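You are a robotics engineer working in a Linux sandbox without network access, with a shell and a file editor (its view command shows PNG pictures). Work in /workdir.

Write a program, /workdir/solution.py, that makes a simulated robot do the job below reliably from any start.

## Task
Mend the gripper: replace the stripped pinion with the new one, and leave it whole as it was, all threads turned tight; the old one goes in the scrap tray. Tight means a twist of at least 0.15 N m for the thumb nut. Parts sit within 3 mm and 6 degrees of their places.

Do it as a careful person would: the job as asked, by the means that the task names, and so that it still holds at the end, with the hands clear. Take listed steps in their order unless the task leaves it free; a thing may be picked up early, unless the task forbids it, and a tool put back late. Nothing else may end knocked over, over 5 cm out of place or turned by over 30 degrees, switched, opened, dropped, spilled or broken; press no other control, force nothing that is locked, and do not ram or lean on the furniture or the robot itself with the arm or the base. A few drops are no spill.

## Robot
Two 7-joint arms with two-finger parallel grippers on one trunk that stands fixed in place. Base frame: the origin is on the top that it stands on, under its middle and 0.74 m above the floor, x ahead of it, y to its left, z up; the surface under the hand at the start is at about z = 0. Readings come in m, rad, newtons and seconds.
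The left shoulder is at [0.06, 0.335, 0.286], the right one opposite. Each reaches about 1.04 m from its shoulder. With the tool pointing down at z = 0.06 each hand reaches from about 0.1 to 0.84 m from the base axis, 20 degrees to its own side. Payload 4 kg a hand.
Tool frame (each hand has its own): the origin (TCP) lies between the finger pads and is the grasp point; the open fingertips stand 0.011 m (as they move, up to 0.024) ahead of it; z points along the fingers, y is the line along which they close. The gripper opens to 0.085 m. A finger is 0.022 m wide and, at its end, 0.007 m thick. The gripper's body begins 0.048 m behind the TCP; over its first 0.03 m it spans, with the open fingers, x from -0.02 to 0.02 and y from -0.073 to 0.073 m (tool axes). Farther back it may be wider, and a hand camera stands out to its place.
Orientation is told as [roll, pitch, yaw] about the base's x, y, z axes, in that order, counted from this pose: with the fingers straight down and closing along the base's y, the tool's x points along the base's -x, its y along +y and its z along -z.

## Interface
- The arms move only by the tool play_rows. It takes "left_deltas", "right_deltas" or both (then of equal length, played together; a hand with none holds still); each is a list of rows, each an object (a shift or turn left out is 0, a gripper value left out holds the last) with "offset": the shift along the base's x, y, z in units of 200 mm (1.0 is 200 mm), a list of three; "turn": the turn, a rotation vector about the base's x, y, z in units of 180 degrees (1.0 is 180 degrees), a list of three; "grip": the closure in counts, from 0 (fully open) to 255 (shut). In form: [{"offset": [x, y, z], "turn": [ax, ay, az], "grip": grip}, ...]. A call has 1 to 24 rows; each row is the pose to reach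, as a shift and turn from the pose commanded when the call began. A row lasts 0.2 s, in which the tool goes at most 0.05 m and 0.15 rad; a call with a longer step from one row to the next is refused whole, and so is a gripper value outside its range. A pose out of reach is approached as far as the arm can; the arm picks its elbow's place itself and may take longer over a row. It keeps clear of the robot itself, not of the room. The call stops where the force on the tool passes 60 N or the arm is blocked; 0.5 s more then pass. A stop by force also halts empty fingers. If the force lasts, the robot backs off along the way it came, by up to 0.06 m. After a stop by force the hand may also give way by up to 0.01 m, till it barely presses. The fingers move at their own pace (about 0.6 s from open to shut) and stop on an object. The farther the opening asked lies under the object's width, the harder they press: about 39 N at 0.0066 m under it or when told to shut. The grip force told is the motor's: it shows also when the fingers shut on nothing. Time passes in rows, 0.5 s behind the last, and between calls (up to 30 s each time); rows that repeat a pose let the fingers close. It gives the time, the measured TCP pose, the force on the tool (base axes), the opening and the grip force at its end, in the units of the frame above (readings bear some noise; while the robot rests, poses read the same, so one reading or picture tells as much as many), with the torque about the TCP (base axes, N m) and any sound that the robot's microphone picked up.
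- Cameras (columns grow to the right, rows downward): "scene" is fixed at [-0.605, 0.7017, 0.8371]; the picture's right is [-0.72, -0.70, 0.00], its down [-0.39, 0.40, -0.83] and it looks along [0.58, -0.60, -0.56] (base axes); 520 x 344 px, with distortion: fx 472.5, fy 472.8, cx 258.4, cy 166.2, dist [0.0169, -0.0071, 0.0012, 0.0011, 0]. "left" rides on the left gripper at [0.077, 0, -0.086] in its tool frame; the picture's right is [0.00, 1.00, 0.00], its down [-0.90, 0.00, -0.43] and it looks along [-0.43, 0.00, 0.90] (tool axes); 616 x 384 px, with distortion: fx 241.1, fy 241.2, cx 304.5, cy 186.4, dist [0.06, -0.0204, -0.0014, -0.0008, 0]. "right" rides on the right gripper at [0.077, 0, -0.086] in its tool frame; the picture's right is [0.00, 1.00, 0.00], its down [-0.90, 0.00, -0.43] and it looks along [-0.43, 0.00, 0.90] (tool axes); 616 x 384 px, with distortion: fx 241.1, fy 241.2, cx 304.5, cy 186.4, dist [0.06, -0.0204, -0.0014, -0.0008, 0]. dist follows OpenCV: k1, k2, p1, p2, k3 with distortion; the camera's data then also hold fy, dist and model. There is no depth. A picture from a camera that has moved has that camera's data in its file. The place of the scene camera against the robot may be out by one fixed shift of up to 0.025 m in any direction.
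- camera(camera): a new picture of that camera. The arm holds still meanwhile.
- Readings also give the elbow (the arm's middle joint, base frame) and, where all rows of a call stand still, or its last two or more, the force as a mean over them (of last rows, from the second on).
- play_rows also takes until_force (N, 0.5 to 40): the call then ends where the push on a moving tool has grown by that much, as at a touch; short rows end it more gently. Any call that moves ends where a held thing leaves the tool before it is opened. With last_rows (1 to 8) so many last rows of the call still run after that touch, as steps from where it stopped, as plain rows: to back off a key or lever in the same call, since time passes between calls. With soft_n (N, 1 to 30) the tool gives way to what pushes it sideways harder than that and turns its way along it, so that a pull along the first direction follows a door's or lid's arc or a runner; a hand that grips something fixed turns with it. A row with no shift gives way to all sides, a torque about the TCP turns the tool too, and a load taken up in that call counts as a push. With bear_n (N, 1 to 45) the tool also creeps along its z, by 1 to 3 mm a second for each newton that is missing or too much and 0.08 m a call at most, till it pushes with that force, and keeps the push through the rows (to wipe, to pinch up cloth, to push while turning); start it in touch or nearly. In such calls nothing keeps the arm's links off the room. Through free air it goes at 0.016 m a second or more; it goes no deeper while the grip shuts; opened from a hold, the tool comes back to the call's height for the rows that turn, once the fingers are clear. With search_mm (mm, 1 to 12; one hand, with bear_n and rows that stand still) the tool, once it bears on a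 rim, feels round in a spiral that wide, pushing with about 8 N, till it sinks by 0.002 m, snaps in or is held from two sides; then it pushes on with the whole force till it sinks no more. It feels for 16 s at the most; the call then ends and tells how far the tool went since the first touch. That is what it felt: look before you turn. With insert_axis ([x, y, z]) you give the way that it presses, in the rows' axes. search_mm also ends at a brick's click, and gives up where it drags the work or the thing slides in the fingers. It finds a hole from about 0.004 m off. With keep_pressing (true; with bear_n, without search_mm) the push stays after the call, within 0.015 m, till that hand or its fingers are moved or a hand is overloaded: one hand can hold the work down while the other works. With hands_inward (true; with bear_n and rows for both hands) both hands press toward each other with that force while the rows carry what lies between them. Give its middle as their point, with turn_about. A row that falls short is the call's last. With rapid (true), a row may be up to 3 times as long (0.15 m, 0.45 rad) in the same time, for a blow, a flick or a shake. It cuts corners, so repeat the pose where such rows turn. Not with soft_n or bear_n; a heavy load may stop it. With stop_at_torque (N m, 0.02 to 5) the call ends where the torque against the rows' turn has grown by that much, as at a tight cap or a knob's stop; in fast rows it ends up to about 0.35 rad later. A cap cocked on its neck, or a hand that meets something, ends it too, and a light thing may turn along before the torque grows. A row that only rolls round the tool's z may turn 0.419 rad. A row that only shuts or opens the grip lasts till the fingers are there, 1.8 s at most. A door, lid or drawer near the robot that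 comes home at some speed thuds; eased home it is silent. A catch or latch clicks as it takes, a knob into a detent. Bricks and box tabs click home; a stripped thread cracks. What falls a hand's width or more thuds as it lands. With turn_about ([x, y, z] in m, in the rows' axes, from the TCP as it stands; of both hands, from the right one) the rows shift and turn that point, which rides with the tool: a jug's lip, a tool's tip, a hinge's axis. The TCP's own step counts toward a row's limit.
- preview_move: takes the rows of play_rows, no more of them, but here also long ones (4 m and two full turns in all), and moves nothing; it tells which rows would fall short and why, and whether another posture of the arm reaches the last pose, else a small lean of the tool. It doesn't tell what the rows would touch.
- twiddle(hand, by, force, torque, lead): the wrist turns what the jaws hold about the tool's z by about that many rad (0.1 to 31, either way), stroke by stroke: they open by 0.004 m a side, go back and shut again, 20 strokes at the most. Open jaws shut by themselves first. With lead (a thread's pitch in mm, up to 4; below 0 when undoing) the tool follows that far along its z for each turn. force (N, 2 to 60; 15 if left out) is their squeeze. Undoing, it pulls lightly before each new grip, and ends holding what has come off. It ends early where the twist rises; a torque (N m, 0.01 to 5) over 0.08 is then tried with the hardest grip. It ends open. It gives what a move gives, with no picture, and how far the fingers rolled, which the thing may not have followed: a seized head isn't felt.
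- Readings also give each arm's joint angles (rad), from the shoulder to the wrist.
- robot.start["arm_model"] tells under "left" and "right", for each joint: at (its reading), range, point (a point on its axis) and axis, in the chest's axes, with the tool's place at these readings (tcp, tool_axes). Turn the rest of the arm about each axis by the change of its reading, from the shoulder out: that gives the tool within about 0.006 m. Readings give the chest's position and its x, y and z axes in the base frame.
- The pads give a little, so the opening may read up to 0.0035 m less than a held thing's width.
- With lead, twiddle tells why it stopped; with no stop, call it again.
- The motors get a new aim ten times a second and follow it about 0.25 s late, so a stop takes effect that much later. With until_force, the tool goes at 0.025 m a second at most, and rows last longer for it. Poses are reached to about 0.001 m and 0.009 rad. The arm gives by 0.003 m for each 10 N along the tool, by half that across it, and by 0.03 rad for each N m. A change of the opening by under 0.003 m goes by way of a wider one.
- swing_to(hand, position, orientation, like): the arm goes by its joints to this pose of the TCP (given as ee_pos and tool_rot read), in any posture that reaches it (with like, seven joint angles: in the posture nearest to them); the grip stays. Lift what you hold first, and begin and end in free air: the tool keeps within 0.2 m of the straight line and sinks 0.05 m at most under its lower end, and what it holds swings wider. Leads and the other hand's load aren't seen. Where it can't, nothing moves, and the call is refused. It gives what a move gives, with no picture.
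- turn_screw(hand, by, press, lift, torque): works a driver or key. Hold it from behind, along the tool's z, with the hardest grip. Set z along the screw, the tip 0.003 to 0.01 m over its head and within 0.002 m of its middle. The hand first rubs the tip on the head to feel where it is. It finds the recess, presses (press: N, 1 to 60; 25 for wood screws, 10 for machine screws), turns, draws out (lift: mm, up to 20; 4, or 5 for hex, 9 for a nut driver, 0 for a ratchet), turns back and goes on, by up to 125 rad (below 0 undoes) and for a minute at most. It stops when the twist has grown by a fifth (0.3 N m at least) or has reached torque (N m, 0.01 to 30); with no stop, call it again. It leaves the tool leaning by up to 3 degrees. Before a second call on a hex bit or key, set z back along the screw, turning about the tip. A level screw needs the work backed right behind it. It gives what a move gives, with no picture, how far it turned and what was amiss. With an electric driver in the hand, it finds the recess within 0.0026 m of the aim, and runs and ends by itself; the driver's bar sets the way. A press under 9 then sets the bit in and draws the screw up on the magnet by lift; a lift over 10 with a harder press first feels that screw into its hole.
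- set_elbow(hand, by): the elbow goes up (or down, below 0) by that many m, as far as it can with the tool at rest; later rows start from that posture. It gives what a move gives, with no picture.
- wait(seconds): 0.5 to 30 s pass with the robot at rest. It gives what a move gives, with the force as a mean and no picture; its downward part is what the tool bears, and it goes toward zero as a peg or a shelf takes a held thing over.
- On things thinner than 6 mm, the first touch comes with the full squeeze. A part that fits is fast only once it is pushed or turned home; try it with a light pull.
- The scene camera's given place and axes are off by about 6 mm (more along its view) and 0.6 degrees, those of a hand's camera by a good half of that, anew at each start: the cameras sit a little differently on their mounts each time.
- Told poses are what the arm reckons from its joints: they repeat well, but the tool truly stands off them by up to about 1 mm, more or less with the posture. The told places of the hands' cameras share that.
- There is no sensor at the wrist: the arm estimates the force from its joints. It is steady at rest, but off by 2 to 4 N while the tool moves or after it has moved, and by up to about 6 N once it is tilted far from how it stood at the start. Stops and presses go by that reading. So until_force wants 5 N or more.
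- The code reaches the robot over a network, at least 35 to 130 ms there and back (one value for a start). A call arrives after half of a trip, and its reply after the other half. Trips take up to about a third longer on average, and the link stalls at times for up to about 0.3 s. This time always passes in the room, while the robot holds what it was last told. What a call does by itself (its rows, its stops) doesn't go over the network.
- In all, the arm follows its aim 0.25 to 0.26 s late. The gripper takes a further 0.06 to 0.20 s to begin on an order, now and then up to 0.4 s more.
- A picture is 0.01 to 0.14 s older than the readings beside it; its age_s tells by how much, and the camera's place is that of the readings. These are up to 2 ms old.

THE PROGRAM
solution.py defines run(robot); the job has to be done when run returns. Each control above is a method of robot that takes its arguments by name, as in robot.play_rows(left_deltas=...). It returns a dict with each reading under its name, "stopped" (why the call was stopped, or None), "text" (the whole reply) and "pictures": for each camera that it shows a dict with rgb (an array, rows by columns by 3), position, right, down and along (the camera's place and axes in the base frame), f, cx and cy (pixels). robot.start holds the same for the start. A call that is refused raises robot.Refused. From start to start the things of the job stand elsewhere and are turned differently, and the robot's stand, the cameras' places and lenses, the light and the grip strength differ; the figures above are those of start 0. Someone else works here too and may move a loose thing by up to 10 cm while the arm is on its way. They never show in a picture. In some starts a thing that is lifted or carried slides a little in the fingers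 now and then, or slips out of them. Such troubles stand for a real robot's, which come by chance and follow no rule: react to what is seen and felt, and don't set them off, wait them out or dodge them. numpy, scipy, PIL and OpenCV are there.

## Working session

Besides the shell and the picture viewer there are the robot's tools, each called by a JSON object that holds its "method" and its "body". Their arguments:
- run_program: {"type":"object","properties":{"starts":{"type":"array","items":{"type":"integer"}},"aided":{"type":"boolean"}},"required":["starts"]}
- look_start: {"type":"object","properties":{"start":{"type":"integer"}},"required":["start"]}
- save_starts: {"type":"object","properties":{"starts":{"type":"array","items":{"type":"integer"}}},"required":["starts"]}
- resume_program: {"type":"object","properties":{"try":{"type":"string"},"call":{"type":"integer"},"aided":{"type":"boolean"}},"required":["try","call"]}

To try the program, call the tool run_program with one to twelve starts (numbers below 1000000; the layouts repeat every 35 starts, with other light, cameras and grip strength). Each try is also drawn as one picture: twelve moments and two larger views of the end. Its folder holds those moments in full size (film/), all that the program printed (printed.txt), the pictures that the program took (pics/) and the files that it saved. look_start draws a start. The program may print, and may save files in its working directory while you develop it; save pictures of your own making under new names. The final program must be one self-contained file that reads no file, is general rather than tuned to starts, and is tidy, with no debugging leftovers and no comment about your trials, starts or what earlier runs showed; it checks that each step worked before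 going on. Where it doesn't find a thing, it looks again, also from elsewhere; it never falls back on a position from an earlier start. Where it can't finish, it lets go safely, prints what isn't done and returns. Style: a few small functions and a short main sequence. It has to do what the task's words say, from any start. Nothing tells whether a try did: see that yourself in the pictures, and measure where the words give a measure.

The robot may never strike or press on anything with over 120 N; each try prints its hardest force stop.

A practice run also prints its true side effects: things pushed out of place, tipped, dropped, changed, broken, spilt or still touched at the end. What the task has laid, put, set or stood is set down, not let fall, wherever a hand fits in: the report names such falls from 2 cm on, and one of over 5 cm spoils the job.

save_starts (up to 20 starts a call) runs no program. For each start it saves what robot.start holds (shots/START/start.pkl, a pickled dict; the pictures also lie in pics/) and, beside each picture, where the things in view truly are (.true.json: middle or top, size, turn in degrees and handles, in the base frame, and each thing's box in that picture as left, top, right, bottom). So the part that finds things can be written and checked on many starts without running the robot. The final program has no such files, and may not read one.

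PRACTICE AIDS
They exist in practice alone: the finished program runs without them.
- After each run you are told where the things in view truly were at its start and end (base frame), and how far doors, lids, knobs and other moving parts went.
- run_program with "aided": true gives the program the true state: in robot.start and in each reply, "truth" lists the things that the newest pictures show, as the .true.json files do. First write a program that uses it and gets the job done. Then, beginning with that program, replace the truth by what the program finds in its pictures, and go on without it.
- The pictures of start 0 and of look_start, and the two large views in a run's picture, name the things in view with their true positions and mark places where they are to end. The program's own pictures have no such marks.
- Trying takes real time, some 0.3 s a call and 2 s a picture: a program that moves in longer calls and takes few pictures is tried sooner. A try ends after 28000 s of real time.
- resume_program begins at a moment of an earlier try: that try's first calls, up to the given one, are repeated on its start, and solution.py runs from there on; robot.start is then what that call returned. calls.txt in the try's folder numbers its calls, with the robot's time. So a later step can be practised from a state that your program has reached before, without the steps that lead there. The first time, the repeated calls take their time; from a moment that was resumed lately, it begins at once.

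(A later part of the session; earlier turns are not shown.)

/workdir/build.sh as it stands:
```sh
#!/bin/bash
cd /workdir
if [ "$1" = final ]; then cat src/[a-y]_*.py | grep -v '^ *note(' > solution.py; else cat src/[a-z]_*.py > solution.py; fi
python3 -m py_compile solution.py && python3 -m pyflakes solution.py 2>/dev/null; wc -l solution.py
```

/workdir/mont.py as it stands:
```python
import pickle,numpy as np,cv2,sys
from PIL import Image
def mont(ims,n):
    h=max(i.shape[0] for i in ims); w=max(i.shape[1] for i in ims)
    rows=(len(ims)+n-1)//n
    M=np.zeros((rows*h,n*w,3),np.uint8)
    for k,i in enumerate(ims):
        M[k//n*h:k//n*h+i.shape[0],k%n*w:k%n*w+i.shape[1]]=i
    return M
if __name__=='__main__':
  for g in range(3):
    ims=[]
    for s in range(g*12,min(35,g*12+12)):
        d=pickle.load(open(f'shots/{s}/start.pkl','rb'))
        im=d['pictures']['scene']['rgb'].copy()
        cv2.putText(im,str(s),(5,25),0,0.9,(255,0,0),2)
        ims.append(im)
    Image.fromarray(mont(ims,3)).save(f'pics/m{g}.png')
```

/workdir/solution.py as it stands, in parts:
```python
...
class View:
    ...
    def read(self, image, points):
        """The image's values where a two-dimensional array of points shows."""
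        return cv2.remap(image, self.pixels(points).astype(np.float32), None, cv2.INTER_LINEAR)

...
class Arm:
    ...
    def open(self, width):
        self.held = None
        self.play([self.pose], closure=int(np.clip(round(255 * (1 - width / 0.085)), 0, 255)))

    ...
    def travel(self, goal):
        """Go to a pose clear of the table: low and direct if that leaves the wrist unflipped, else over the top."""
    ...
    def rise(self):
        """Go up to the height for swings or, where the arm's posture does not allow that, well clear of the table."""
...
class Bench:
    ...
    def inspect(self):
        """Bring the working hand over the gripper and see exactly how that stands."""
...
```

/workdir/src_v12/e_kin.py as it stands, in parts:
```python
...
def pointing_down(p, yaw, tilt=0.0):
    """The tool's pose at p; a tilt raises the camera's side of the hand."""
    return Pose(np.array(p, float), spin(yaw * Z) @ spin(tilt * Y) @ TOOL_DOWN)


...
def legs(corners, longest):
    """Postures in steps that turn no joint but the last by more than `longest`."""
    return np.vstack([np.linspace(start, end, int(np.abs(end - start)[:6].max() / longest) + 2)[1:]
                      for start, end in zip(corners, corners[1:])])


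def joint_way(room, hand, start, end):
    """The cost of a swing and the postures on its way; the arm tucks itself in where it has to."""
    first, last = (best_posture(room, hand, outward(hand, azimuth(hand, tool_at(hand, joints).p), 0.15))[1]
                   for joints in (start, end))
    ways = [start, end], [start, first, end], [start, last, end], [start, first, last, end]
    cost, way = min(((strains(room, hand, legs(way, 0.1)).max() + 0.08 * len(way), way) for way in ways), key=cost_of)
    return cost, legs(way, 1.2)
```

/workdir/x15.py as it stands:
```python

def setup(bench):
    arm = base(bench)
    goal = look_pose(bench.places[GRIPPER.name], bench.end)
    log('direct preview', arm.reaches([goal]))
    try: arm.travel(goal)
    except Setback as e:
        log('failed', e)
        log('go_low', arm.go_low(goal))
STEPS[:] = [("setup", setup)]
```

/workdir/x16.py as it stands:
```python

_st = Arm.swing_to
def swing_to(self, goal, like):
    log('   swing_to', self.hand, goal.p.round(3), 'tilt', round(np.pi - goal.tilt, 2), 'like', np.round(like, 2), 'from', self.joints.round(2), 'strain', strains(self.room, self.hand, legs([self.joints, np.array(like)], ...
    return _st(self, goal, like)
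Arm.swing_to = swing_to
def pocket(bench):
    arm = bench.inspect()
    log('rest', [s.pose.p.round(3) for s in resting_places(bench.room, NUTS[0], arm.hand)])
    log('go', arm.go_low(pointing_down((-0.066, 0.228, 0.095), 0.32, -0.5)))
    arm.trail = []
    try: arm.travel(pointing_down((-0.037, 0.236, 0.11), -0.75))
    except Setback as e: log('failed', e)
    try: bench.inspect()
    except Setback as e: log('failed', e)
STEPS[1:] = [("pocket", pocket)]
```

```bash
cd /workdir; grep -v "preview short" runs/072_start1097/log.txt | cut -c1-220
```

```text
==== setup t=0 cpu=0 fitter=None
state left [ 0.4641 -0.1674  0.4033] z [ 0.39 -0.75 -0.54] x [-0.92 -0.33 -0.21] q [ 1.532  0.342  1.045  1.761  1.745 -0.646  0.086] elbow [0.074, 0.1839, 0.68] strain [0.01991465] best (np.float64(0.09961398290134357),
        0.25019069,  1.50797245]))
line [ 1.53  0.34  1.04  1.76  1.74 -0.65  0.09] [ 0.459 -0.152  0.408]
line [ 1.51  0.33  0.91  1.72  1.53 -0.38 -0.02] [ 0.498 -0.176  0.461]
line [ 1.48  0.31  0.78  1.67  1.31 -0.11 -0.13] [ 0.524 -0.175  0.493]
line [ 1.45  0.3   0.65  1.63  1.09  0.16 -0.24] [ 0.533 -0.16   0.497]
line [ 1.42  0.28  0.52  1.58  0.87  0.44 -0.34] [ 0.518 -0.141  0.474]
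line [ 1.4   0.27  0.39  1.54  0.65  0.71 -0.45] [ 0.47  -0.124  0.433]
line [ 1.37  0.25  0.26  1.49  0.44  0.98 -0.56] [ 0.39  -0.109  0.392]
line [ 1.34  0.24  0.13  1.45  0.22  1.25 -0.67] [ 0.282 -0.09   0.366]
line [ 1.32  0.22  0.    1.41  0.    1.52 -0.77] [ 0.162 -0.058  0.37 ]
   swing_to left [ 0.518 -0.141  0.474] tilt 1.11 like [ 1.42  0.28  0.52  1.58  0.87  0.44 -0.34] from [ 1.53  0.34  1.04  1.76  1.74 -0.65  0.09] strain 0.02
  REFUSED swing_to it found no way there; nothing moved
   swing_to left [ 0.533 -0.164  0.499] tilt 1.25 like [ 1.46  0.3   0.68  1.64  1.13  0.11 -0.22] from [ 1.53  0.34  1.04  1.76  1.74 -0.65  0.09] strain 0.02
  REFUSED swing_to it found no way there; nothing moved
   swing_to left [ 0.524 -0.175  0.493] tilt 1.26 like [ 1.48  0.31  0.78  1.67  1.31 -0.11 -0.13] from [ 1.53  0.34  1.04  1.76  1.74 -0.65  0.09] strain 0.02
  REFUSED swing_to it found no way there; nothing moved
   swing_to left [ 0.504 -0.177  0.469] tilt 1.2 like [ 1.5   0.32  0.89  1.71  1.48 -0.32 -0.04] from [ 1.53  0.34  1.04  1.76  1.74 -0.65  0.09] strain 0.02
  #1 t616.6 swing l  p[0.5051, -0.1771, 0.4696] r[-1.203, -0.012, 0.675] w0.018 g36 F[1.7, -0.7, 0.3] Mz0.26 q [ 1.5 -0.3 -0. ] e0.69 
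    OK [ 1.456  0.271  0.819  1.74   1.485 -0.288 -0.002]
   swing_to left [ 0.488 -0.122  0.451] tilt 0.98 like [ 1.39  0.25  0.41  1.57  0.74  0.61 -0.39] from [ 1.46  0.27  0.82  1.74  1.48 -0.29 -0.  ] strain 0.02
  REFUSED swing_to it found no way there; nothing moved
   swing_to left [ 0.523 -0.138  0.487] tilt 1.16 like [ 1.41  0.25  0.53  1.62  0.97  0.34 -0.27] from [ 1.46  0.27  0.82  1.74  1.48 -0.29 -0.  ] strain 0.02
  REFUSED swing_to it found no way there; nothing moved
   swing_to left [ 0.529 -0.15   0.498] tilt 1.23 like [ 1.42  0.26  0.61  1.66  1.11  0.16 -0.2 ] from [ 1.46  0.27  0.82  1.74  1.48 -0.29 -0.  ] strain 0.02
  REFUSED swing_to it found no way there; nothing moved
   swing_to left [ 0.525 -0.159  0.498] tilt 1.25 like [ 1.44  0.26  0.7   1.69  1.26 -0.02 -0.12] from [ 1.46  0.27  0.82  1.74  1.48 -0.29 -0.  ] strain 0.02
  #2 t618.6 swing l  p[0.5251, -0.1596, 0.4969] r[-1.243, 0.241, 0.932] w0.018 g36 F[1.6, 1.3, -1.2] Mz0.04 q [ 1.2 -0.  -0.1] e0.70 
    OK [ 1.421  0.23   0.679  1.716  1.232 -0.012 -0.063]
   swing_to left [ 0.453 -0.11   0.428] tilt 0.85 like [ 1.37  0.22  0.34  1.56  0.62  0.75 -0.42] from [ 1.42  0.23  0.68  1.72  1.23 -0.01 -0.06] strain 0.01
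  REFUSED swing_to it found no way there; nothing moved
   swing_to left [ 0.499 -0.12   0.464] tilt 1.04 like [ 1.38  0.23  0.44  1.61  0.8   0.52 -0.31] from [ 1.42  0.23  0.68  1.72  1.23 -0.01 -0.06] strain 0.01
  REFUSED swing_to it found no way there; nothing moved
   swing_to left [ 0.517 -0.128  0.483] tilt 1.14 like [ 1.39  0.23  0.51  1.64  0.92  0.37 -0.24] from [ 1.42  0.23  0.68  1.72  1.23 -0.01 -0.06] strain 0.01
  #3 t620.7 swing l  p[0.5171, -0.1271, 0.4827] r[-1.042, 0.585, 1.368] w0.018 g36 F[2.4, 0.9, 0.1] Mz0.21 q [ 0.9  0.4 -0.3] e0.70 
    OK [ 1.393  0.201  0.51   1.667  0.946  0.367 -0.251]
   swing_to left [ 0.162 -0.058  0.37 ] tilt 0.0 like [ 1.32  0.22  0.    1.41  0.    1.52 -0.77] from [ 1.39  0.2   0.51  1.67  0.95  0.37 -0.25] strain 0.03
  #4 t625.6 swing l  p[0.1618, -0.0577, 0.3703] r[-0.004, 0.002, 2.601] w0.018 g36 F[-0.6, 0.2, 0.3] Mz0.03 q [ 0.   1.5 -0.8] e0.70 
    OK [ 1.318  0.209  0.007  1.417  0.002  1.515 -0.771]
end 625.6 cpu 0.661855379
```

```bash
cd /workdir && python3 - <<'E'
p='src/e_kin.py'; s=open(p).read()
old='''    """The cost of a swing and the postures on its way; the arm tucks itself in where it has to."""
'''
new='''    """The cost of a swing and the postures on its way.

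    The arm tucks itself in where it has to, and a wrist that is bent the wrong way turns over in short legs.
    """
'''
assert old in s; s=s.replace(old,new)
old='''    return cost, legs(way, 1.2)
'''
new='''    return cost, legs(way, 1.2 if start[5] > 0.3 else 0.25)
'''
assert old in s; s=s.replace(old,new); open(p,'w').write(s)
s=open('x16.py').read()
a=s.index("    try: arm.travel(pointing_down((-0.037"); b=s.index("    try: bench.inspect()")
open('x16.py','w').write(s[:a]+"    arm.rise()\n"+s[b:])
E
cat src/[a-z]_*.py x15h.py x15.py > solution.py; python3 -m py_compile solution.py
```

```text
(no output)
```

{"method": "resume_program", "body": {"try": "067_start1097", "call": 328}}

```text
start 1097: the program ran to its end; ended at 630 s after 12 calls; force stops 0; side effects: gr pinion is still touched; picture: runs/073_start1097/film.png
truly, at the start (base frame, m): gripper body middle [0.189, -0.079, 0.025], turned 147.0 degrees; short rack finger middle [0.205, -0.017, 0.025], turned 147.0 degrees; long rack finger middle [0.227, -0.054, 0.025], turned 147.0 degrees; new pinion middle [-0.094, 0.016, 0.012], turned -53.0 degrees; window cover middle [0.192, -0.073, 0.036], turned 147.0 degrees; thumb nut middle [0.215, -0.088, 0.047], turned 147.0 degrees; thumb nut middle [0.169, -0.059, 0.047], turned 147.0 degrees; stripped pinion middle [0.192, -0.073, 0.032], turned 147.0 degrees; scrap tray top [0.177, -0.388, 0.004], turned 87.0 degrees; scrap tray middle [0.177, -0.388, 0.015], turned 87.0 degrees
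truly, at the end (base frame, m): gripper body middle [0.187, -0.08, 0.025], turned 149.0 degrees; short rack finger middle [0.201, -0.018, 0.025], turned 149.0 degrees; long rack finger middle [0.225, -0.054, 0.025], turned 149.0 degrees; new pinion middle [0.156, -0.053, 0.088], turned -31.0 degrees; window cover middle [0.236, -0.26, 0.005], turned 89.0 degrees; thumb nut middle [0.268, -0.18, 0.007], turned -9.0 degrees; thumb nut middle [0.188, -0.196, 0.007], turned -8.0 degrees; stripped pinion middle [0.176, -0.387, 0.016], turned 90.0 degrees; scrap tray top [0.177, -0.388, 0.004], turned 87.0 degrees; scrap tray middle [0.177, -0.388, 0.015], turned 87.0 degrees; leaflet middle [-0.117, -0.284, 0.133], turned 95.0 degrees
The gripper is mended.
t 630.2 cpu 1
```

```bash
cd /workdir && grep -v "preview short\|swing_to left" runs/073_start1097/log.txt | cut -c1-200; cat src/[a-z]_*.py x16.py > solution.py; python3 -m py_compile solution.py
```

```text
==== setup t=0 cpu=0 fitter=None
state left [ 0.4641 -0.1674  0.4033] z [ 0.39 -0.75 -0.54] x [-0.92 -0.33 -0.21] q [ 1.532  0.342  1.045  1.761  1.745 -0.646  0.086] elbow [0.074, 0.1839, 0.68] strain [0.01991465] best (np.float64(0
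        0.25019069,  1.50797245]))
direct preview False
  #2 t616.0 swing l  p[0.494, -0.1747, 0.4547] r[-1.161, -0.079, 0.595] w0.018 g36 F[0.6, 1.4, -1.4] Mz0.06 q [ 1.5 -0.4  0. ] e0.69 
  #3 t617.5 swing l  p[0.5203, -0.1775, 0.4877] r[-1.25, 0.131, 0.818] w0.018 g36 F[1.7, 2.7, -0.1] Mz-0.07 q [ 1.3 -0.2 -0.1] e0.69 
  #4 t619.0 swing l  p[0.5325, -0.1667, 0.4995] r[-1.234, 0.365, 1.04] w0.018 g36 F[1.3, 0.8, 0.6] Mz0.07 q [ 1.2  0.1 -0.2] e0.69 
  #5 t620.5 swing l  p[0.5278, -0.1495, 0.4873] r[-1.094, 0.579, 1.323] w0.018 g36 F[2.3, 0.2, -0.7] Mz0.23 q [ 1.   0.3 -0.3] e0.69 
  #6 t622.0 swing l  p[0.5007, -0.1334, 0.4567] r[-0.82, 0.709, 1.686] w0.018 g36 F[2.0, 1.5, 0.2] Mz-0.04 q [ 0.8  0.5 -0.4] e0.69 
  #7 t623.5 swing l  p[0.4472, -0.1187, 0.418] r[-0.477, 0.689, 2.087] w0.018 g36 F[0.0, -0.7, -1.0] Mz0.32 q [ 0.6  0.8 -0.5] e0.69 
  #8 t625.0 swing l  p[0.3683, -0.1056, 0.3837] r[-0.206, 0.529, 2.383] w0.018 g36 F[1.3, 0.5, -0.9] Mz0.1 q [ 0.4  1.  -0.6] e0.69 
  #9 t626.5 swing l  p[0.269, -0.0876, 0.3647] r[-0.063, 0.283, 2.543] w0.018 g36 F[-0.6, -2.4, -0.5] Mz0.29 q [ 0.2  1.3 -0.7] e0.70 
  #10 t628.0 swing l  p[0.1619, -0.0577, 0.3701] r[-0.003, -0.005, 2.599] w0.018 g36 F[-0.4, 0.3, 0.9] Mz-0.1 q [ 0.   1.5 -0.8] e0.70 
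  #12 t630.2 play_ l  p[0.163, -0.0569, 0.1149] r[-0.002, 0.0, 2.599] w0.018 g36 F[0.9, -0.4, -0.1] Mz0.01 q [ 0.   0.7 -0.8] e0.66 
end 630.2 cpu 0.627378938
```

{"method": "run_program", "body": {"starts": [1115], "aided": true}}

```text
start 1115: the program ran to its end; ended at 70 s after 31 calls; force stops 0; side effects: none; picture: runs/074_start1115/film.png
truly, at the start (base frame, m): gripper body middle [0.046, 0.155, 0.025], turned 107.0 degrees; short rack finger middle [0.099, 0.191, 0.025], turned 107.0 degrees; long rack finger middle [0.091, 0.148, 0.025], turned 107.0 degrees; new pinion middle [-0.091, 0.082, 0.012], turned -5.0 degrees; window cover middle [0.052, 0.157, 0.036], turned 107.0 degrees; thumb nut middle [0.06, 0.131, 0.047], turned 107.0 degrees; thumb nut middle [0.044, 0.183, 0.047], turned 107.0 degrees; stripped pinion middle [0.052, 0.157, 0.032], turned 107.0 degrees; scrap tray top [0.018, -0.143, 0.004], turned 111.0 degrees
truly, at the end (base frame, m): gripper body middle [0.046, 0.155, 0.025], turned 107.0 degrees; short rack finger middle [0.099, 0.191, 0.025], turned 107.0 degrees; long rack finger middle [0.091, 0.148, 0.025], turned 107.0 degrees; new pinion middle [-0.091, 0.082, 0.012], turned -5.0 degrees; window cover middle [0.052, 0.157, 0.036], turned 107.0 degrees; thumb nut middle [0.06, 0.131, 0.047], turned 107.0 degrees; thumb nut middle [0.044, 0.183, 0.047], turned 107.0 degrees; stripped pinion middle [0.052, 0.157, 0.032], turned 107.0 degrees; scrap tray top [0.018, -0.143, 0.004], turned 111.0 degrees; scrap tray middle [0.018, -0.143, 0.015], turned 111.0 degrees; leaflet middle [-0.278, 0.053, 0.133], turned 107.0 degrees
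The gripper is mended.
t 69.6 cpu 14
```

```bash
cd /workdir; awk '/^go /,0' runs/074_start1115/log.txt | grep -v " pic " | cut -c1-230
```

```text
go True
  #24 t58.0 play_ r  p[-0.0653, 0.2272, 0.3705] r[-0.003, -0.492, 0.319] w0.0851 g0 F[-2.0, 0.5, 0.5] Mz0.19 q [1.1 2.  1.2] e0.58 
   swing_to right [-0.006  0.033  0.455] tilt 0.49 like [ 1.77  0.21 -0.47  1.28  0.56  1.85  0.62] from [ 1.74  0.81 -0.95  0.78  1.12  1.96  1.24] strain 12.86
  REFUSED swing_to it found no way there; nothing moved
   swing_to right [ 0.026 -0.189  0.42 ] tilt 0.0 like [ 1.8  -0.39  0.    1.79  0.    1.74 -0.  ] from [ 1.74  0.81 -0.95  0.78  1.12  1.96  1.24] strain 10.23
  #25 t62.9 swing r  p[0.0262, -0.1889, 0.4199] r[-0.002, 0.002, -1.346] w0.0851 g0 F[-0.2, 0.7, -0.5] Mz0.26 q [-0.   1.8  0. ] e0.67 
   swing_to right [ 0.086 -0.187  0.42 ] tilt 0.0 like [ 1.39 -0.39  0.    1.79  0.    1.74 -0.  ] from [ 1.72 -0.4  -0.03  1.79 -0.02  1.75  0.04] strain 0.11
  #26 t64.5 swing r  p[0.0859, -0.187, 0.4197] r[0.002, -0.003, -1.751] w0.0851 g0 F[-0.2, 0.0, -0.2] Mz0.12 q [0.  1.8 0. ] e0.67 
   swing_to right [0.142 0.125 0.37 ] tilt 0.0 like [ 0.91  0.46 -0.84  1.19  0.34  1.62  0.18] from [ 1.39 -0.4   0.    1.79  0.    1.75  0.  ] strain 1.14
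  #27 t67.4 swing r  p[0.1416, 0.1254, 0.3703] r[-0.002, 0.0, -1.285] w0.0851 g0 F[0.0, 0.2, -0.7] Mz0.16 q [0.3 1.6 0.2] e0.66 
  #29 t69.6 play_ r  p[0.0615, 0.1249, 0.1148] r[0.0, -0.001, -1.285] w0.0851 g0 F[0.5, 0.4, -1.1] Mz0.14 q [ 0.5  0.9 -0.2] e0.61 
     spot gripper [0.0525 0.157  0.    ] -> [0.0528 0.1569 0.    ] 106.4
end 69.6 cpu 14.070096822
```

```bash
cd /workdir && ./build.sh final && python3 chk.py && cp solution.py final_v13.py && rm -rf src_v13 && cp -r src src_v13 && diff final_v12.py final_v13.py
```

```text
1855 solution.py
long find_leaflet 28
long push_plan 24
unused def run
long approach 24
[] ':]))\n            return\n    print("The gripper is mended.")\n'
737c737,740
<     """The cost of a swing and the postures on its way; the arm tucks itself in where it has to."""
---
>     """The cost of a swing and the postures on its way.
> 
>     The arm tucks itself in where it has to, and a wrist that is bent the wrong way turns over in short legs.
>     """
742c745
<     return cost, legs(way, 1.2)
---
>     return cost, legs(way, 1.2 if start[5] > 0.3 else 0.25)
928c931
<         """Go to a high pose: from here, else from where the arm came, else from higher up."""
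---
>         """Go to a high pose: from here, else from where the arm came, from the open front or from higher up."""
933c936
<             if not self.retreat() and self.pose.p[2] < HIGH + 0.1:
---
>             if not (self.retreat() or self.come_out()) and self.pose.p[2] < HIGH + 0.1:
936a940,947
>     def come_out(self):
>         """Go forward from between the mast and an arm's base, if there is a way. Tells whether it did."""
>         x, y, _ = self.pose.p
>         fronts = [facing_out(self.hand, np.array([0.2, np.sign(y) * 0.13, height])) for height in (HIGH, CLEAR)]
>         out = x < 0.1 and abs(y) < SHOULDER[1] and any(map(self.go_low, fronts))
>         self.trail = []
>         return out
> 
957c968,969
<             self.swing_to(tool_at(self.hand, via), via)
---
>             with suppress(Unreachable):
>                 self.swing_to(tool_at(self.hand, via), via)
1096a1109
>     cost += np.exp((0.145 - length(places - SHOULDER * (1, -SIDES[hand], 0))) / 0.008)
```

{"method": "run_program", "body": {"starts": [1095,1096,1098,1099,1100,1101,1102,1103,1104,1105,1132,1150], "aided": false}}

```text
start 1095: the program ran to its end; ended at 1195 s after 647 calls; force stops 0; side effects: none; picture: runs/075_start1095/film.png
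truly, at the start (base frame, m): gripper body middle [0.177, -0.011, 0.025], turned -66.0 degrees; short rack finger middle [0.13, -0.053, 0.025], turned -66.0 degrees; long rack finger middle [0.132, -0.01, 0.025], turned -66.0 degrees; new pinion middle [0.113, -0.167, 0.012], turned 75.0 degrees; window cover middle [0.171, -0.013, 0.036], turned -66.0 degrees; thumb nut middle [0.161, 0.011, 0.047], turned -66.0 degrees; thumb nut middle [0.182, -0.038, 0.047], turned -66.0 degrees; scrap tray top [0.185, 0.182, 0.004], turned -119.0 degrees; leaflet middle [0.421, -0.112, 0.133], turned -87.0 degrees; calculator middle [0.483, 0.45, 0.01], turned -98.0 degrees
truly, at the end (base frame, m): gripper body middle [0.173, -0.01, 0.025], turned -66.0 degrees; short rack finger middle [0.125, -0.052, 0.025], turned -67.0 degrees; long rack finger middle [0.127, -0.008, 0.025], turned -66.0 degrees; new pinion middle [0.167, -0.012, 0.032], turned -126.0 degrees; window cover middle [0.167, -0.012, 0.035], turned -67.0 degrees; thumb nut middle [0.157, 0.012, 0.047], turned 158.0 degrees; thumb nut middle [0.178, -0.037, 0.047], turned 160.0 degrees; stripped pinion middle [0.184, 0.18, 0.016], turned -121.0 degrees; scrap tray top [0.185, 0.182, 0.004], turned -119.0 degrees; leaflet middle [0.421, -0.112, 0.133], turned -87.0 degrees; scrap tray middle [0.185, 0.182, 0.015], turned -119.0 degrees
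The gripper is mended.

start 1096: the program ran to its end; ended at 1218 s after 662 calls; force stops 0; side effects: none; picture: runs/075_start1096/film.png
truly, at the start (base frame, m): gripper body middle [0.191, 0.2, 0.025], turned 113.0 degrees; short rack finger middle [0.239, 0.241, 0.025], turned 113.0 degrees; long rack finger middle [0.236, 0.198, 0.025], turned 113.0 degrees; new pinion middle [0.066, 0.127, 0.012], turned 123.0 degrees; window cover middle [0.197, 0.202, 0.036], turned 113.0 degrees; thumb nut middle [0.207, 0.177, 0.047], turned 113.0 degrees; thumb nut middle [0.186, 0.227, 0.047], turned 113.0 degrees; stripped pinion middle [0.197, 0.202, 0.032], turned 113.0 degrees; scrap tray top [0.235, -0.098, 0.004], turned 107.0 degrees; scrap tray middle [0.235, -0.098, 0.015], turned 107.0 degrees
truly, at the end (base frame, m): gripper body middle [0.183, 0.198, 0.025], turned 108.0 degrees; short rack finger middle [0.234, 0.236, 0.025], turned 108.0 degrees; long rack finger middle [0.228, 0.193, 0.025], turned 108.0 degrees; new pinion middle [0.189, 0.2, 0.032], turned -162.0 degrees; window cover middle [0.189, 0.201, 0.035], turned 108.0 degrees; thumb nut middle [0.198, 0.175, 0.047], turned 1.0 degrees; thumb nut middle [0.181, 0.226, 0.047], turned -67.0 degrees; stripped pinion middle [0.235, -0.098, 0.016], turned 60.0 degrees; scrap tray top [0.235, -0.098, 0.004], turned 107.0 degrees
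The gripper is mended.

start 1098: the program ran to its end; ended at 1143 s after 631 calls; force stops 0; side effects: none; picture: runs/075_start1098/film.png
truly, at the start (base frame, m): gripper body middle [0.097, -0.161, 0.025], turned -161.0 degrees; new pinion middle [-0.057, -0.246, 0.012], turned -53.0 degrees; window cover middle [0.095, -0.155, 0.036], turned -161.0 degrees; thumb nut middle [0.07, -0.164, 0.047], turned -161.0 degrees; scrap tray top [0.091, 0.149, 0.004], turned -69.0 degrees; leaflet middle [0.379, -0.075, 0.133], turned -83.0 degrees; hex key set middle [0.454, -0.69, 0.014], turned 115.0 degrees; scrap tray middle [0.091, 0.149, 0.015], turned -69.0 degrees
truly, at the end (base frame, m): gripper body middle [0.1, -0.16, 0.025], turned -159.0 degrees; short rack finger middle [0.06, -0.111, 0.025], turned -158.0 degrees; long rack finger middle [0.103, -0.114, 0.025], turned -158.0 degrees; new pinion middle [0.098, -0.154, 0.032], turned -128.0 degrees; window cover middle [0.099, -0.154, 0.035], turned -159.0 degrees; thumb nut middle [0.123, -0.144, 0.047], turned 157.0 degrees; thumb nut middle [0.073, -0.164, 0.047], turned 120.0 degrees; stripped pinion middle [0.092, 0.15, 0.016], turned -30.0 degrees; scrap tray top [0.091, 0.149, 0.004], turned -69.0 degrees; leaflet middle [0.379, -0.075, 0.133], turned -83.0 degrees
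The gripper is mended.

start 1099: the program ran to its end; ended at 1142 s after 633 calls; force stops 0; side effects: none; picture: runs/075_start1099/film.png
truly, at the start (base frame, m): gripper body middle [0.195, -0.023, 0.025], turned -116.0 degrees; short rack finger middle [0.132, -0.014, 0.025], turned -116.0 degrees; long rack finger middle [0.166, 0.013, 0.025], turned -116.0 degrees; new pinion middle [0.021, -0.214, 0.012], turned 42.0 degrees; window cover middle [0.189, -0.02, 0.036], turned -116.0 degrees; thumb nut middle [0.201, 0.005, 0.047], turned -116.0 degrees; thumb nut middle [0.178, -0.044, 0.047], turned -116.0 degrees; stripped pinion middle [0.189, -0.02, 0.032], turned -116.0 degrees; leaflet middle [0.444, -0.023, 0.133], turned -84.0 degrees; scrap tray middle [0.214, 0.259, 0.015], turned -91.0 degrees
truly, at the end (base frame, m): gripper body middle [0.198, -0.025, 0.025], turned -114.0 degrees; short rack finger middle [0.135, -0.018, 0.025], turned -115.0 degrees; long rack finger middle [0.169, 0.009, 0.025], turned -114.0 degrees; new pinion middle [0.193, -0.023, 0.032], turned 126.0 degrees; window cover middle [0.192, -0.022, 0.035], turned -114.0 degrees; thumb nut middle [0.203, 0.002, 0.047], turned 155.0 degrees; thumb nut middle [0.181, -0.047, 0.047], turned -133.0 degrees; leaflet middle [0.444, -0.023, 0.133], turned -84.0 degrees; scrap tray middle [0.214, 0.259, 0.015], turned -91.0 degrees
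The gripper is mended.

start 1100: the program ran to its end; ended at 1149 s after 627 calls; force stops 0; side effects: none; picture: runs/075_start1100/film.png
truly, at the start (base frame, m): gripper body middle [0.172, -0.093, 0.025], turned -123.0 degrees; short rack finger middle [0.11, -0.077, 0.025], turned -123.0 degrees; long rack finger middle [0.147, -0.054, 0.025], turned -123.0 degrees; new pinion middle [0.068, -0.223, 0.012], turned 31.0 degrees; window cover middle [0.166, -0.09, 0.036], turned -123.0 degrees; thumb nut middle [0.181, -0.067, 0.047], turned -123.0 degrees; thumb nut middle [0.152, -0.112, 0.047], turned -123.0 degrees; stripped pinion middle [0.166, -0.09, 0.032], turned -123.0 degrees; scrap tray top [0.136, 0.105, 0.004], turned 168.0 degrees; leaflet middle [0.401, 0.088, 0.133], turned -88.0 degrees; hex key set middle [0.504, -0.54, 0.014], turned 115.0 degrees
truly, at the end (base frame, m): gripper body middle [0.172, -0.096, 0.025], turned -124.0 degrees; short rack finger middle [0.11, -0.08, 0.025], turned -123.0 degrees; long rack finger middle [0.147, -0.057, 0.025], turned -123.0 degrees; new pinion middle [0.166, -0.093, 0.032], turned 57.0 degrees; window cover middle [0.166, -0.093, 0.035], turned -123.0 degrees; thumb nut middle [0.181, -0.07, 0.047], turned -163.0 degrees; thumb nut middle [0.151, -0.115, 0.047], turned -145.0 degrees; stripped pinion middle [0.135, 0.105, 0.016], turned 0.0 degrees; scrap tray top [0.136, 0.105, 0.004], turned 168.0 degrees; leaflet middle [0.401, 0.088, 0.133], turned -88.0 degrees; scrap tray middle [0.136, 0.105, 0.015], turned 168.0 degrees
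The gripper is mended.

start 1101: the program ran to its end; ended at 1159 s after 614 calls; force stops 0; side effects: none; picture: runs/075_start1101/film.png
truly, at the start (base frame, m): gripper body middle [0.179, -0.07, 0.025], turned -140.0 degrees; short rack finger middle [0.125, -0.036, 0.025], turned -140.0 degrees; long rack finger middle [0.167, -0.025, 0.025], turned -140.0 degrees; new pinion middle [0.073, -0.202, 0.012], turned 112.0 degrees; window cover middle [0.175, -0.065, 0.036], turned -140.0 degrees; thumb nut middle [0.196, -0.047, 0.047], turned -140.0 degrees; thumb nut middle [0.154, -0.082, 0.047], turned -140.0 degrees; stripped pinion middle [0.175, -0.065, 0.032], turned -140.0 degrees; scrap tray top [0.245, 0.288, 0.004], turned -72.0 degrees; leaflet middle [0.449, -0.052, 0.133], turned -101.0 degrees; hex key set middle [0.504, -0.54, 0.014], turned 115.0 degrees; scrap tray middle [0.245, 0.288, 0.015], turned -72.0 degrees
truly, at the end (base frame, m): gripper body middle [0.184, -0.068, 0.025], turned -136.0 degrees; short rack finger middle [0.129, -0.038, 0.025], turned -137.0 degrees; long rack finger middle [0.169, -0.025, 0.025], turned -136.0 degrees; new pinion middle [0.179, -0.064, 0.032], turned 133.0 degrees; window cover middle [0.18, -0.064, 0.035], turned -136.0 degrees; thumb nut middle [0.199, -0.045, 0.047], turned -144.0 degrees; thumb nut middle [0.16, -0.083, 0.047], turned -154.0 degrees; stripped pinion middle [0.244, 0.289, 0.016], turned -119.0 degrees; scrap tray top [0.245, 0.288, 0.004], turned -72.0 degrees; leaflet middle [0.449, -0.052, 0.133], turned -101.0 degrees
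The gripper is mended.

start 1102: the program ran to its end; ended at 1201 s after 639 calls; force stops 0; side effects: none; picture: runs/075_start1102/film.png
truly, at the start (base frame, m): gripper body middle [0.226, 0.167, 0.025], turned 86.0 degrees; short rack finger middle [0.288, 0.182, 0.025], turned 86.0 degrees; long rack finger middle [0.266, 0.145, 0.025], turned 86.0 degrees; new pinion middle [0.046, 0.246, 0.012], turned 136.0 degrees; window cover middle [0.233, 0.166, 0.036], turned 86.0 degrees; thumb nut middle [0.231, 0.139, 0.047], turned 86.0 degrees; thumb nut middle [0.234, 0.193, 0.047], turned 86.0 degrees; stripped pinion middle [0.233, 0.166, 0.032], turned 86.0 degrees; scrap tray top [0.136, -0.158, 0.004], turned 110.0 degrees
truly, at the end (base frame, m): gripper body middle [0.229, 0.168, 0.025], turned 82.0 degrees; short rack finger middle [0.291, 0.178, 0.025], turned 82.0 degrees; long rack finger middle [0.267, 0.144, 0.025], turned 82.0 degrees; new pinion middle [0.235, 0.167, 0.032], turned -130.0 degrees; window cover middle [0.236, 0.167, 0.035], turned 82.0 degrees; thumb nut middle [0.231, 0.141, 0.047], turned -3.0 degrees; thumb nut middle [0.239, 0.194, 0.047], turned 2.0 degrees; stripped pinion middle [0.137, -0.159, 0.016], turned 89.0 degrees; scrap tray top [0.136, -0.158, 0.004], turned 110.0 degrees
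The gripper is mended.

start 1103: the program ran to its end; ended at 1121 s after 605 calls; force stops 0; side effects: none; picture: runs/075_start1103/film.png
truly, at the start (base frame, m): gripper body middle [0.178, -0.168, 0.025], turned -65.0 degrees; short rack finger middle [0.131, -0.211, 0.025], turned -65.0 degrees; long rack finger middle [0.132, -0.168, 0.025], turned -65.0 degrees; new pinion middle [0.208, -0.394, 0.012], turned -127.0 degrees; window cover middle [0.172, -0.171, 0.036], turned -65.0 degrees; thumb nut middle [0.161, -0.146, 0.047], turned -65.0 degrees; thumb nut middle [0.183, -0.195, 0.047], turned -65.0 degrees; stripped pinion middle [0.172, -0.171, 0.032], turned -65.0 degrees; scrap tray top [0.151, 0.077, 0.004], turned -82.0 degrees; leaflet middle [0.47, -0.184, 0.133], turned -84.0 degrees; hex key set middle [0.504, -0.74, 0.014], turned 115.0 degrees; scrap tray middle [0.151, 0.077, 0.015], turned -82.0 degrees
truly, at the end (base frame, m): gripper body middle [0.18, -0.173, 0.025], turned -66.0 degrees; short rack finger middle [0.133, -0.216, 0.025], turned -66.0 degrees; long rack finger middle [0.135, -0.174, 0.025], turned -66.0 degrees; new pinion middle [0.174, -0.176, 0.032], turned 23.0 degrees; window cover middle [0.174, -0.177, 0.035], turned -66.0 degrees; thumb nut middle [0.163, -0.151, 0.047], turned -164.0 degrees; thumb nut middle [0.185, -0.201, 0.047], turned 118.0 degrees; stripped pinion middle [0.15, 0.077, 0.016], turned -30.0 degrees; scrap tray top [0.151, 0.077, 0.004], turned -82.0 degrees; leaflet middle [0.47, -0.184, 0.133], turned -84.0 degrees; scrap tray middle [0.151, 0.077, 0.015], turned -82.0 degrees
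The gripper is mended.

start 1104: the program ran to its end; ended at 1119 s after 616 calls; force stops 0; side effects: none; picture: runs/075_start1104/film.png
truly, at the start (base frame, m): gripper body middle [0.211, -0.135, 0.025], turned -47.0 degrees; short rack finger middle [0.179, -0.19, 0.025], turned -47.0 degrees; long rack finger middle [0.167, -0.149, 0.025], turned -47.0 degrees; new pinion middle [0.029, -0.131, 0.012], turned -6.0 degrees; window cover middle [0.206, -0.139, 0.036], turned -47.0 degrees; thumb nut middle [0.188, -0.119, 0.047], turned -47.0 degrees; thumb nut middle [0.225, -0.159, 0.047], turned -47.0 degrees; leaflet middle [0.463, -0.058, 0.133], turned -87.0 degrees; hex key set middle [0.504, -0.64, 0.014], turned 115.0 degrees
truly, at the end (base frame, m): gripper body middle [0.214, -0.137, 0.025], turned -48.0 degrees; short rack finger middle [0.182, -0.191, 0.025], turned -48.0 degrees; long rack finger middle [0.171, -0.15, 0.025], turned -48.0 degrees; new pinion middle [0.21, -0.141, 0.032], turned 71.0 degrees; window cover middle [0.21, -0.141, 0.035], turned -48.0 degrees; thumb nut middle [0.192, -0.121, 0.047], turned -151.0 degrees; thumb nut middle [0.228, -0.162, 0.047], turned -146.0 degrees; leaflet middle [0.463, -0.058, 0.133], turned -87.0 degrees
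The gripper is mended.

start 1105: the program ran to its end; ended at 1231 s after 685 calls; force stops 0; side effects: none; picture: runs/075_start1105/film.png
truly, at the start (base frame, m): gripper body middle [0.133, -0.156, 0.025], turned -54.0 degrees; short rack finger middle [0.095, -0.207, 0.025], turned -54.0 degrees; long rack finger middle [0.088, -0.164, 0.025], turned -54.0 degrees; new pinion middle [-0.022, -0.137, 0.012], turned 78.0 degrees; window cover middle [0.128, -0.16, 0.036], turned -54.0 degrees; thumb nut middle [0.112, -0.138, 0.047], turned -54.0 degrees; thumb nut middle [0.144, -0.181, 0.047], turned -54.0 degrees; scrap tray top [0.018, 0.148, 0.004], turned -103.0 degrees; hex key set middle [0.454, -0.69, 0.014], turned 115.0 degrees; leaflet middle [0.341, -0.185, 0.133], turned -88.0 degrees
truly, at the end (base frame, m): gripper body middle [0.134, -0.156, 0.025], turned -55.0 degrees; short rack finger middle [0.095, -0.206, 0.025], turned -55.0 degrees; long rack finger middle [0.089, -0.164, 0.025], turned -56.0 degrees; new pinion middle [0.129, -0.16, 0.032], turned -176.0 degrees; window cover middle [0.129, -0.16, 0.035], turned -55.0 degrees; thumb nut middle [0.113, -0.137, 0.047], turned 100.0 degrees; thumb nut middle [0.144, -0.182, 0.047], turned -137.0 degrees; stripped pinion middle [0.017, 0.149, 0.016], turned -59.0 degrees; scrap tray top [0.018, 0.148, 0.004], turned -103.0 degrees; leaflet middle [0.341, -0.185, 0.133], turned -88.0 degrees
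The gripper is mended.

start 1132: the program ran to its end; ended at 1207 s after 667 calls; force stops 0; side effects: none; picture: runs/075_start1132/film.png
truly, at the start (base frame, m): gripper body middle [0.189, -0.079, 0.025], turned 147.0 degrees; short rack finger middle [0.205, -0.017, 0.025], turned 147.0 degrees; long rack finger middle [0.227, -0.054, 0.025], turned 147.0 degrees; new pinion middle [-0.094, 0.016, 0.012], turned -53.0 degrees; window cover middle [0.192, -0.073, 0.036], turned 147.0 degrees; thumb nut middle [0.215, -0.088, 0.047], turned 147.0 degrees; thumb nut middle [0.169, -0.059, 0.047], turned 147.0 degrees; scrap tray middle [0.177, -0.388, 0.015], turned 87.0 degrees
truly, at the end (base frame, m): gripper body middle [0.188, -0.08, 0.025], turned 147.0 degrees; short rack finger middle [0.206, -0.019, 0.025], turned 146.0 degrees; long rack finger middle [0.227, -0.056, 0.025], turned 146.0 degrees; new pinion middle [0.192, -0.074, 0.032], turned -124.0 degrees; window cover middle [0.191, -0.074, 0.035], turned 147.0 degrees; thumb nut middle [0.214, -0.089, 0.047], turned -61.0 degrees; thumb nut middle [0.169, -0.06, 0.047], turned -31.0 degrees; stripped pinion middle [0.175, -0.387, 0.016], turned -150.0 degrees; scrap tray top [0.177, -0.388, 0.004], turned 87.0 degrees
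Setback: the new pinion has slid in the fingers
The gripper is mended.

start 1150: the program ran to its end; ended at 1468 s after 774 calls; force stops 0; side effects: none; picture: runs/075_start1150/film.png
truly, at the start (base frame, m): gripper body middle [0.046, 0.155, 0.025], turned 107.0 degrees; short rack finger middle [0.099, 0.191, 0.025], turned 107.0 degrees; long rack finger middle [0.091, 0.148, 0.025], turned 107.0 degrees; window cover middle [0.052, 0.157, 0.036], turned 107.0 degrees; thumb nut middle [0.06, 0.131, 0.047], turned 107.0 degrees; thumb nut middle [0.044, 0.183, 0.047], turned 107.0 degrees; stripped pinion middle [0.052, 0.157, 0.032], turned 107.0 degrees; scrap tray top [0.018, -0.143, 0.004], turned 111.0 degrees
truly, at the end (base frame, m): gripper body middle [0.046, 0.158, 0.025], turned 109.0 degrees; short rack finger middle [0.097, 0.196, 0.025], turned 109.0 degrees; long rack finger middle [0.091, 0.154, 0.025], turned 109.0 degrees; new pinion middle [0.052, 0.16, 0.032], turned -13.0 degrees; window cover middle [0.052, 0.16, 0.035], turned 109.0 degrees; thumb nut middle [0.061, 0.135, 0.047], turned 60.0 degrees; thumb nut middle [0.043, 0.186, 0.047], turned -5.0 degrees; stripped pinion middle [0.018, -0.142, 0.016], turned 59.0 degrees; scrap tray top [0.018, -0.143, 0.004], turned 111.0 degrees
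The gripper is mended.
```

```bash
cd /workdir && md5sum solution.py final_v13.py && wc -l solution.py && ls runs/075_start1099/pics | tail -30 && ls runs/075_start1104/pics | tail -30 && cat runs/075_start1099/printed.txt runs/075_start1104/printed.txt
```

```text
0e98ec65a99b2eca236b3b2d7513bcea  solution.py
0e98ec65a99b2eca236b3b2d7513bcea  final_v13.py
1855 solution.py
405_left.json
405_left.png
414_left.json
414_left.png
418_left.json
418_left.png
420_left.json
420_left.png
427_left.json
427_left.png
506_left.json
506_left.png
510_left.json
510_left.png
552_left.json
552_left.png
556_left.json
556_left.png
558_left.json
558_left.png
566_left.json
566_left.png
644_left.json
644_left.png
648_left.json
648_left.png
684_left.json
684_left.png
687_left.json
687_left.png
409_left.json
409_left.png
417_left.json
417_left.png
421_left.json
421_left.png
423_left.json
423_left.png
431_left.json
431_left.png
510_left.json
510_left.png
514_left.json
514_left.png
544_left.json
544_left.png
548_left.json
548_left.png
550_left.json
550_left.png
557_left.json
557_left.png
635_left.json
635_left.png
639_left.json
639_left.png
669_left.json
669_left.png
672_left.json
672_left.png
The gripper is mended.
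The gripper is mended.
```

```bash
cd /workdir && cat mp.py; ls runs/075_start1099 runs/075_start1099/film; grep -n "open(\|pickle\|truth\|imwrite\|\.save" solution.py
```

```text
import sys,glob,cv2,numpy as np
from PIL import Image
from mont import mont
ims=[]
for a in sys.argv[2:]:
    run,ns=a.split(':')
    for n in ns.split(','):
        f=glob.glob(f'runs/{run}/pics/{n}_*.png')[0]
        im=np.array(Image.open(f).convert('RGB'))[60:384,140:470].copy(); cv2.putText(im,n,(5,20),0,0.6,(255,255,0),2); ims.append(im)
Image.fromarray(mont(ims,int(sys.argv[1]))).save('pics/a.png')
runs/075_start1099:
calls.txt
film
film.png
pics
printed.txt
solution.py

runs/075_start1099/film:
00_0s.png
01_44s.png
02_82s.png
03_122s.png
04_181s.png
05_259s.png
06_407s.png
07_565s.png
08_739s.png
09_868s.png
10_1018s.png
11_1142s.png
846:    def open(self, width):
1377:            arm.open(thing.grip.opening)
1425:        arm.open(opening)
1498:        arm.open(opening)
1519:        arm.open(0)
1567:    arm.open(NUT_OPENING)
1588:    arm.open(NUT_OPENING)
1598:    arm.open(NUT_OPENING)
1649:        arm.open(NUT_OPENING)
1703:    arm.open(opening)
1798:        arm.open(COVER.grip.opening)
```

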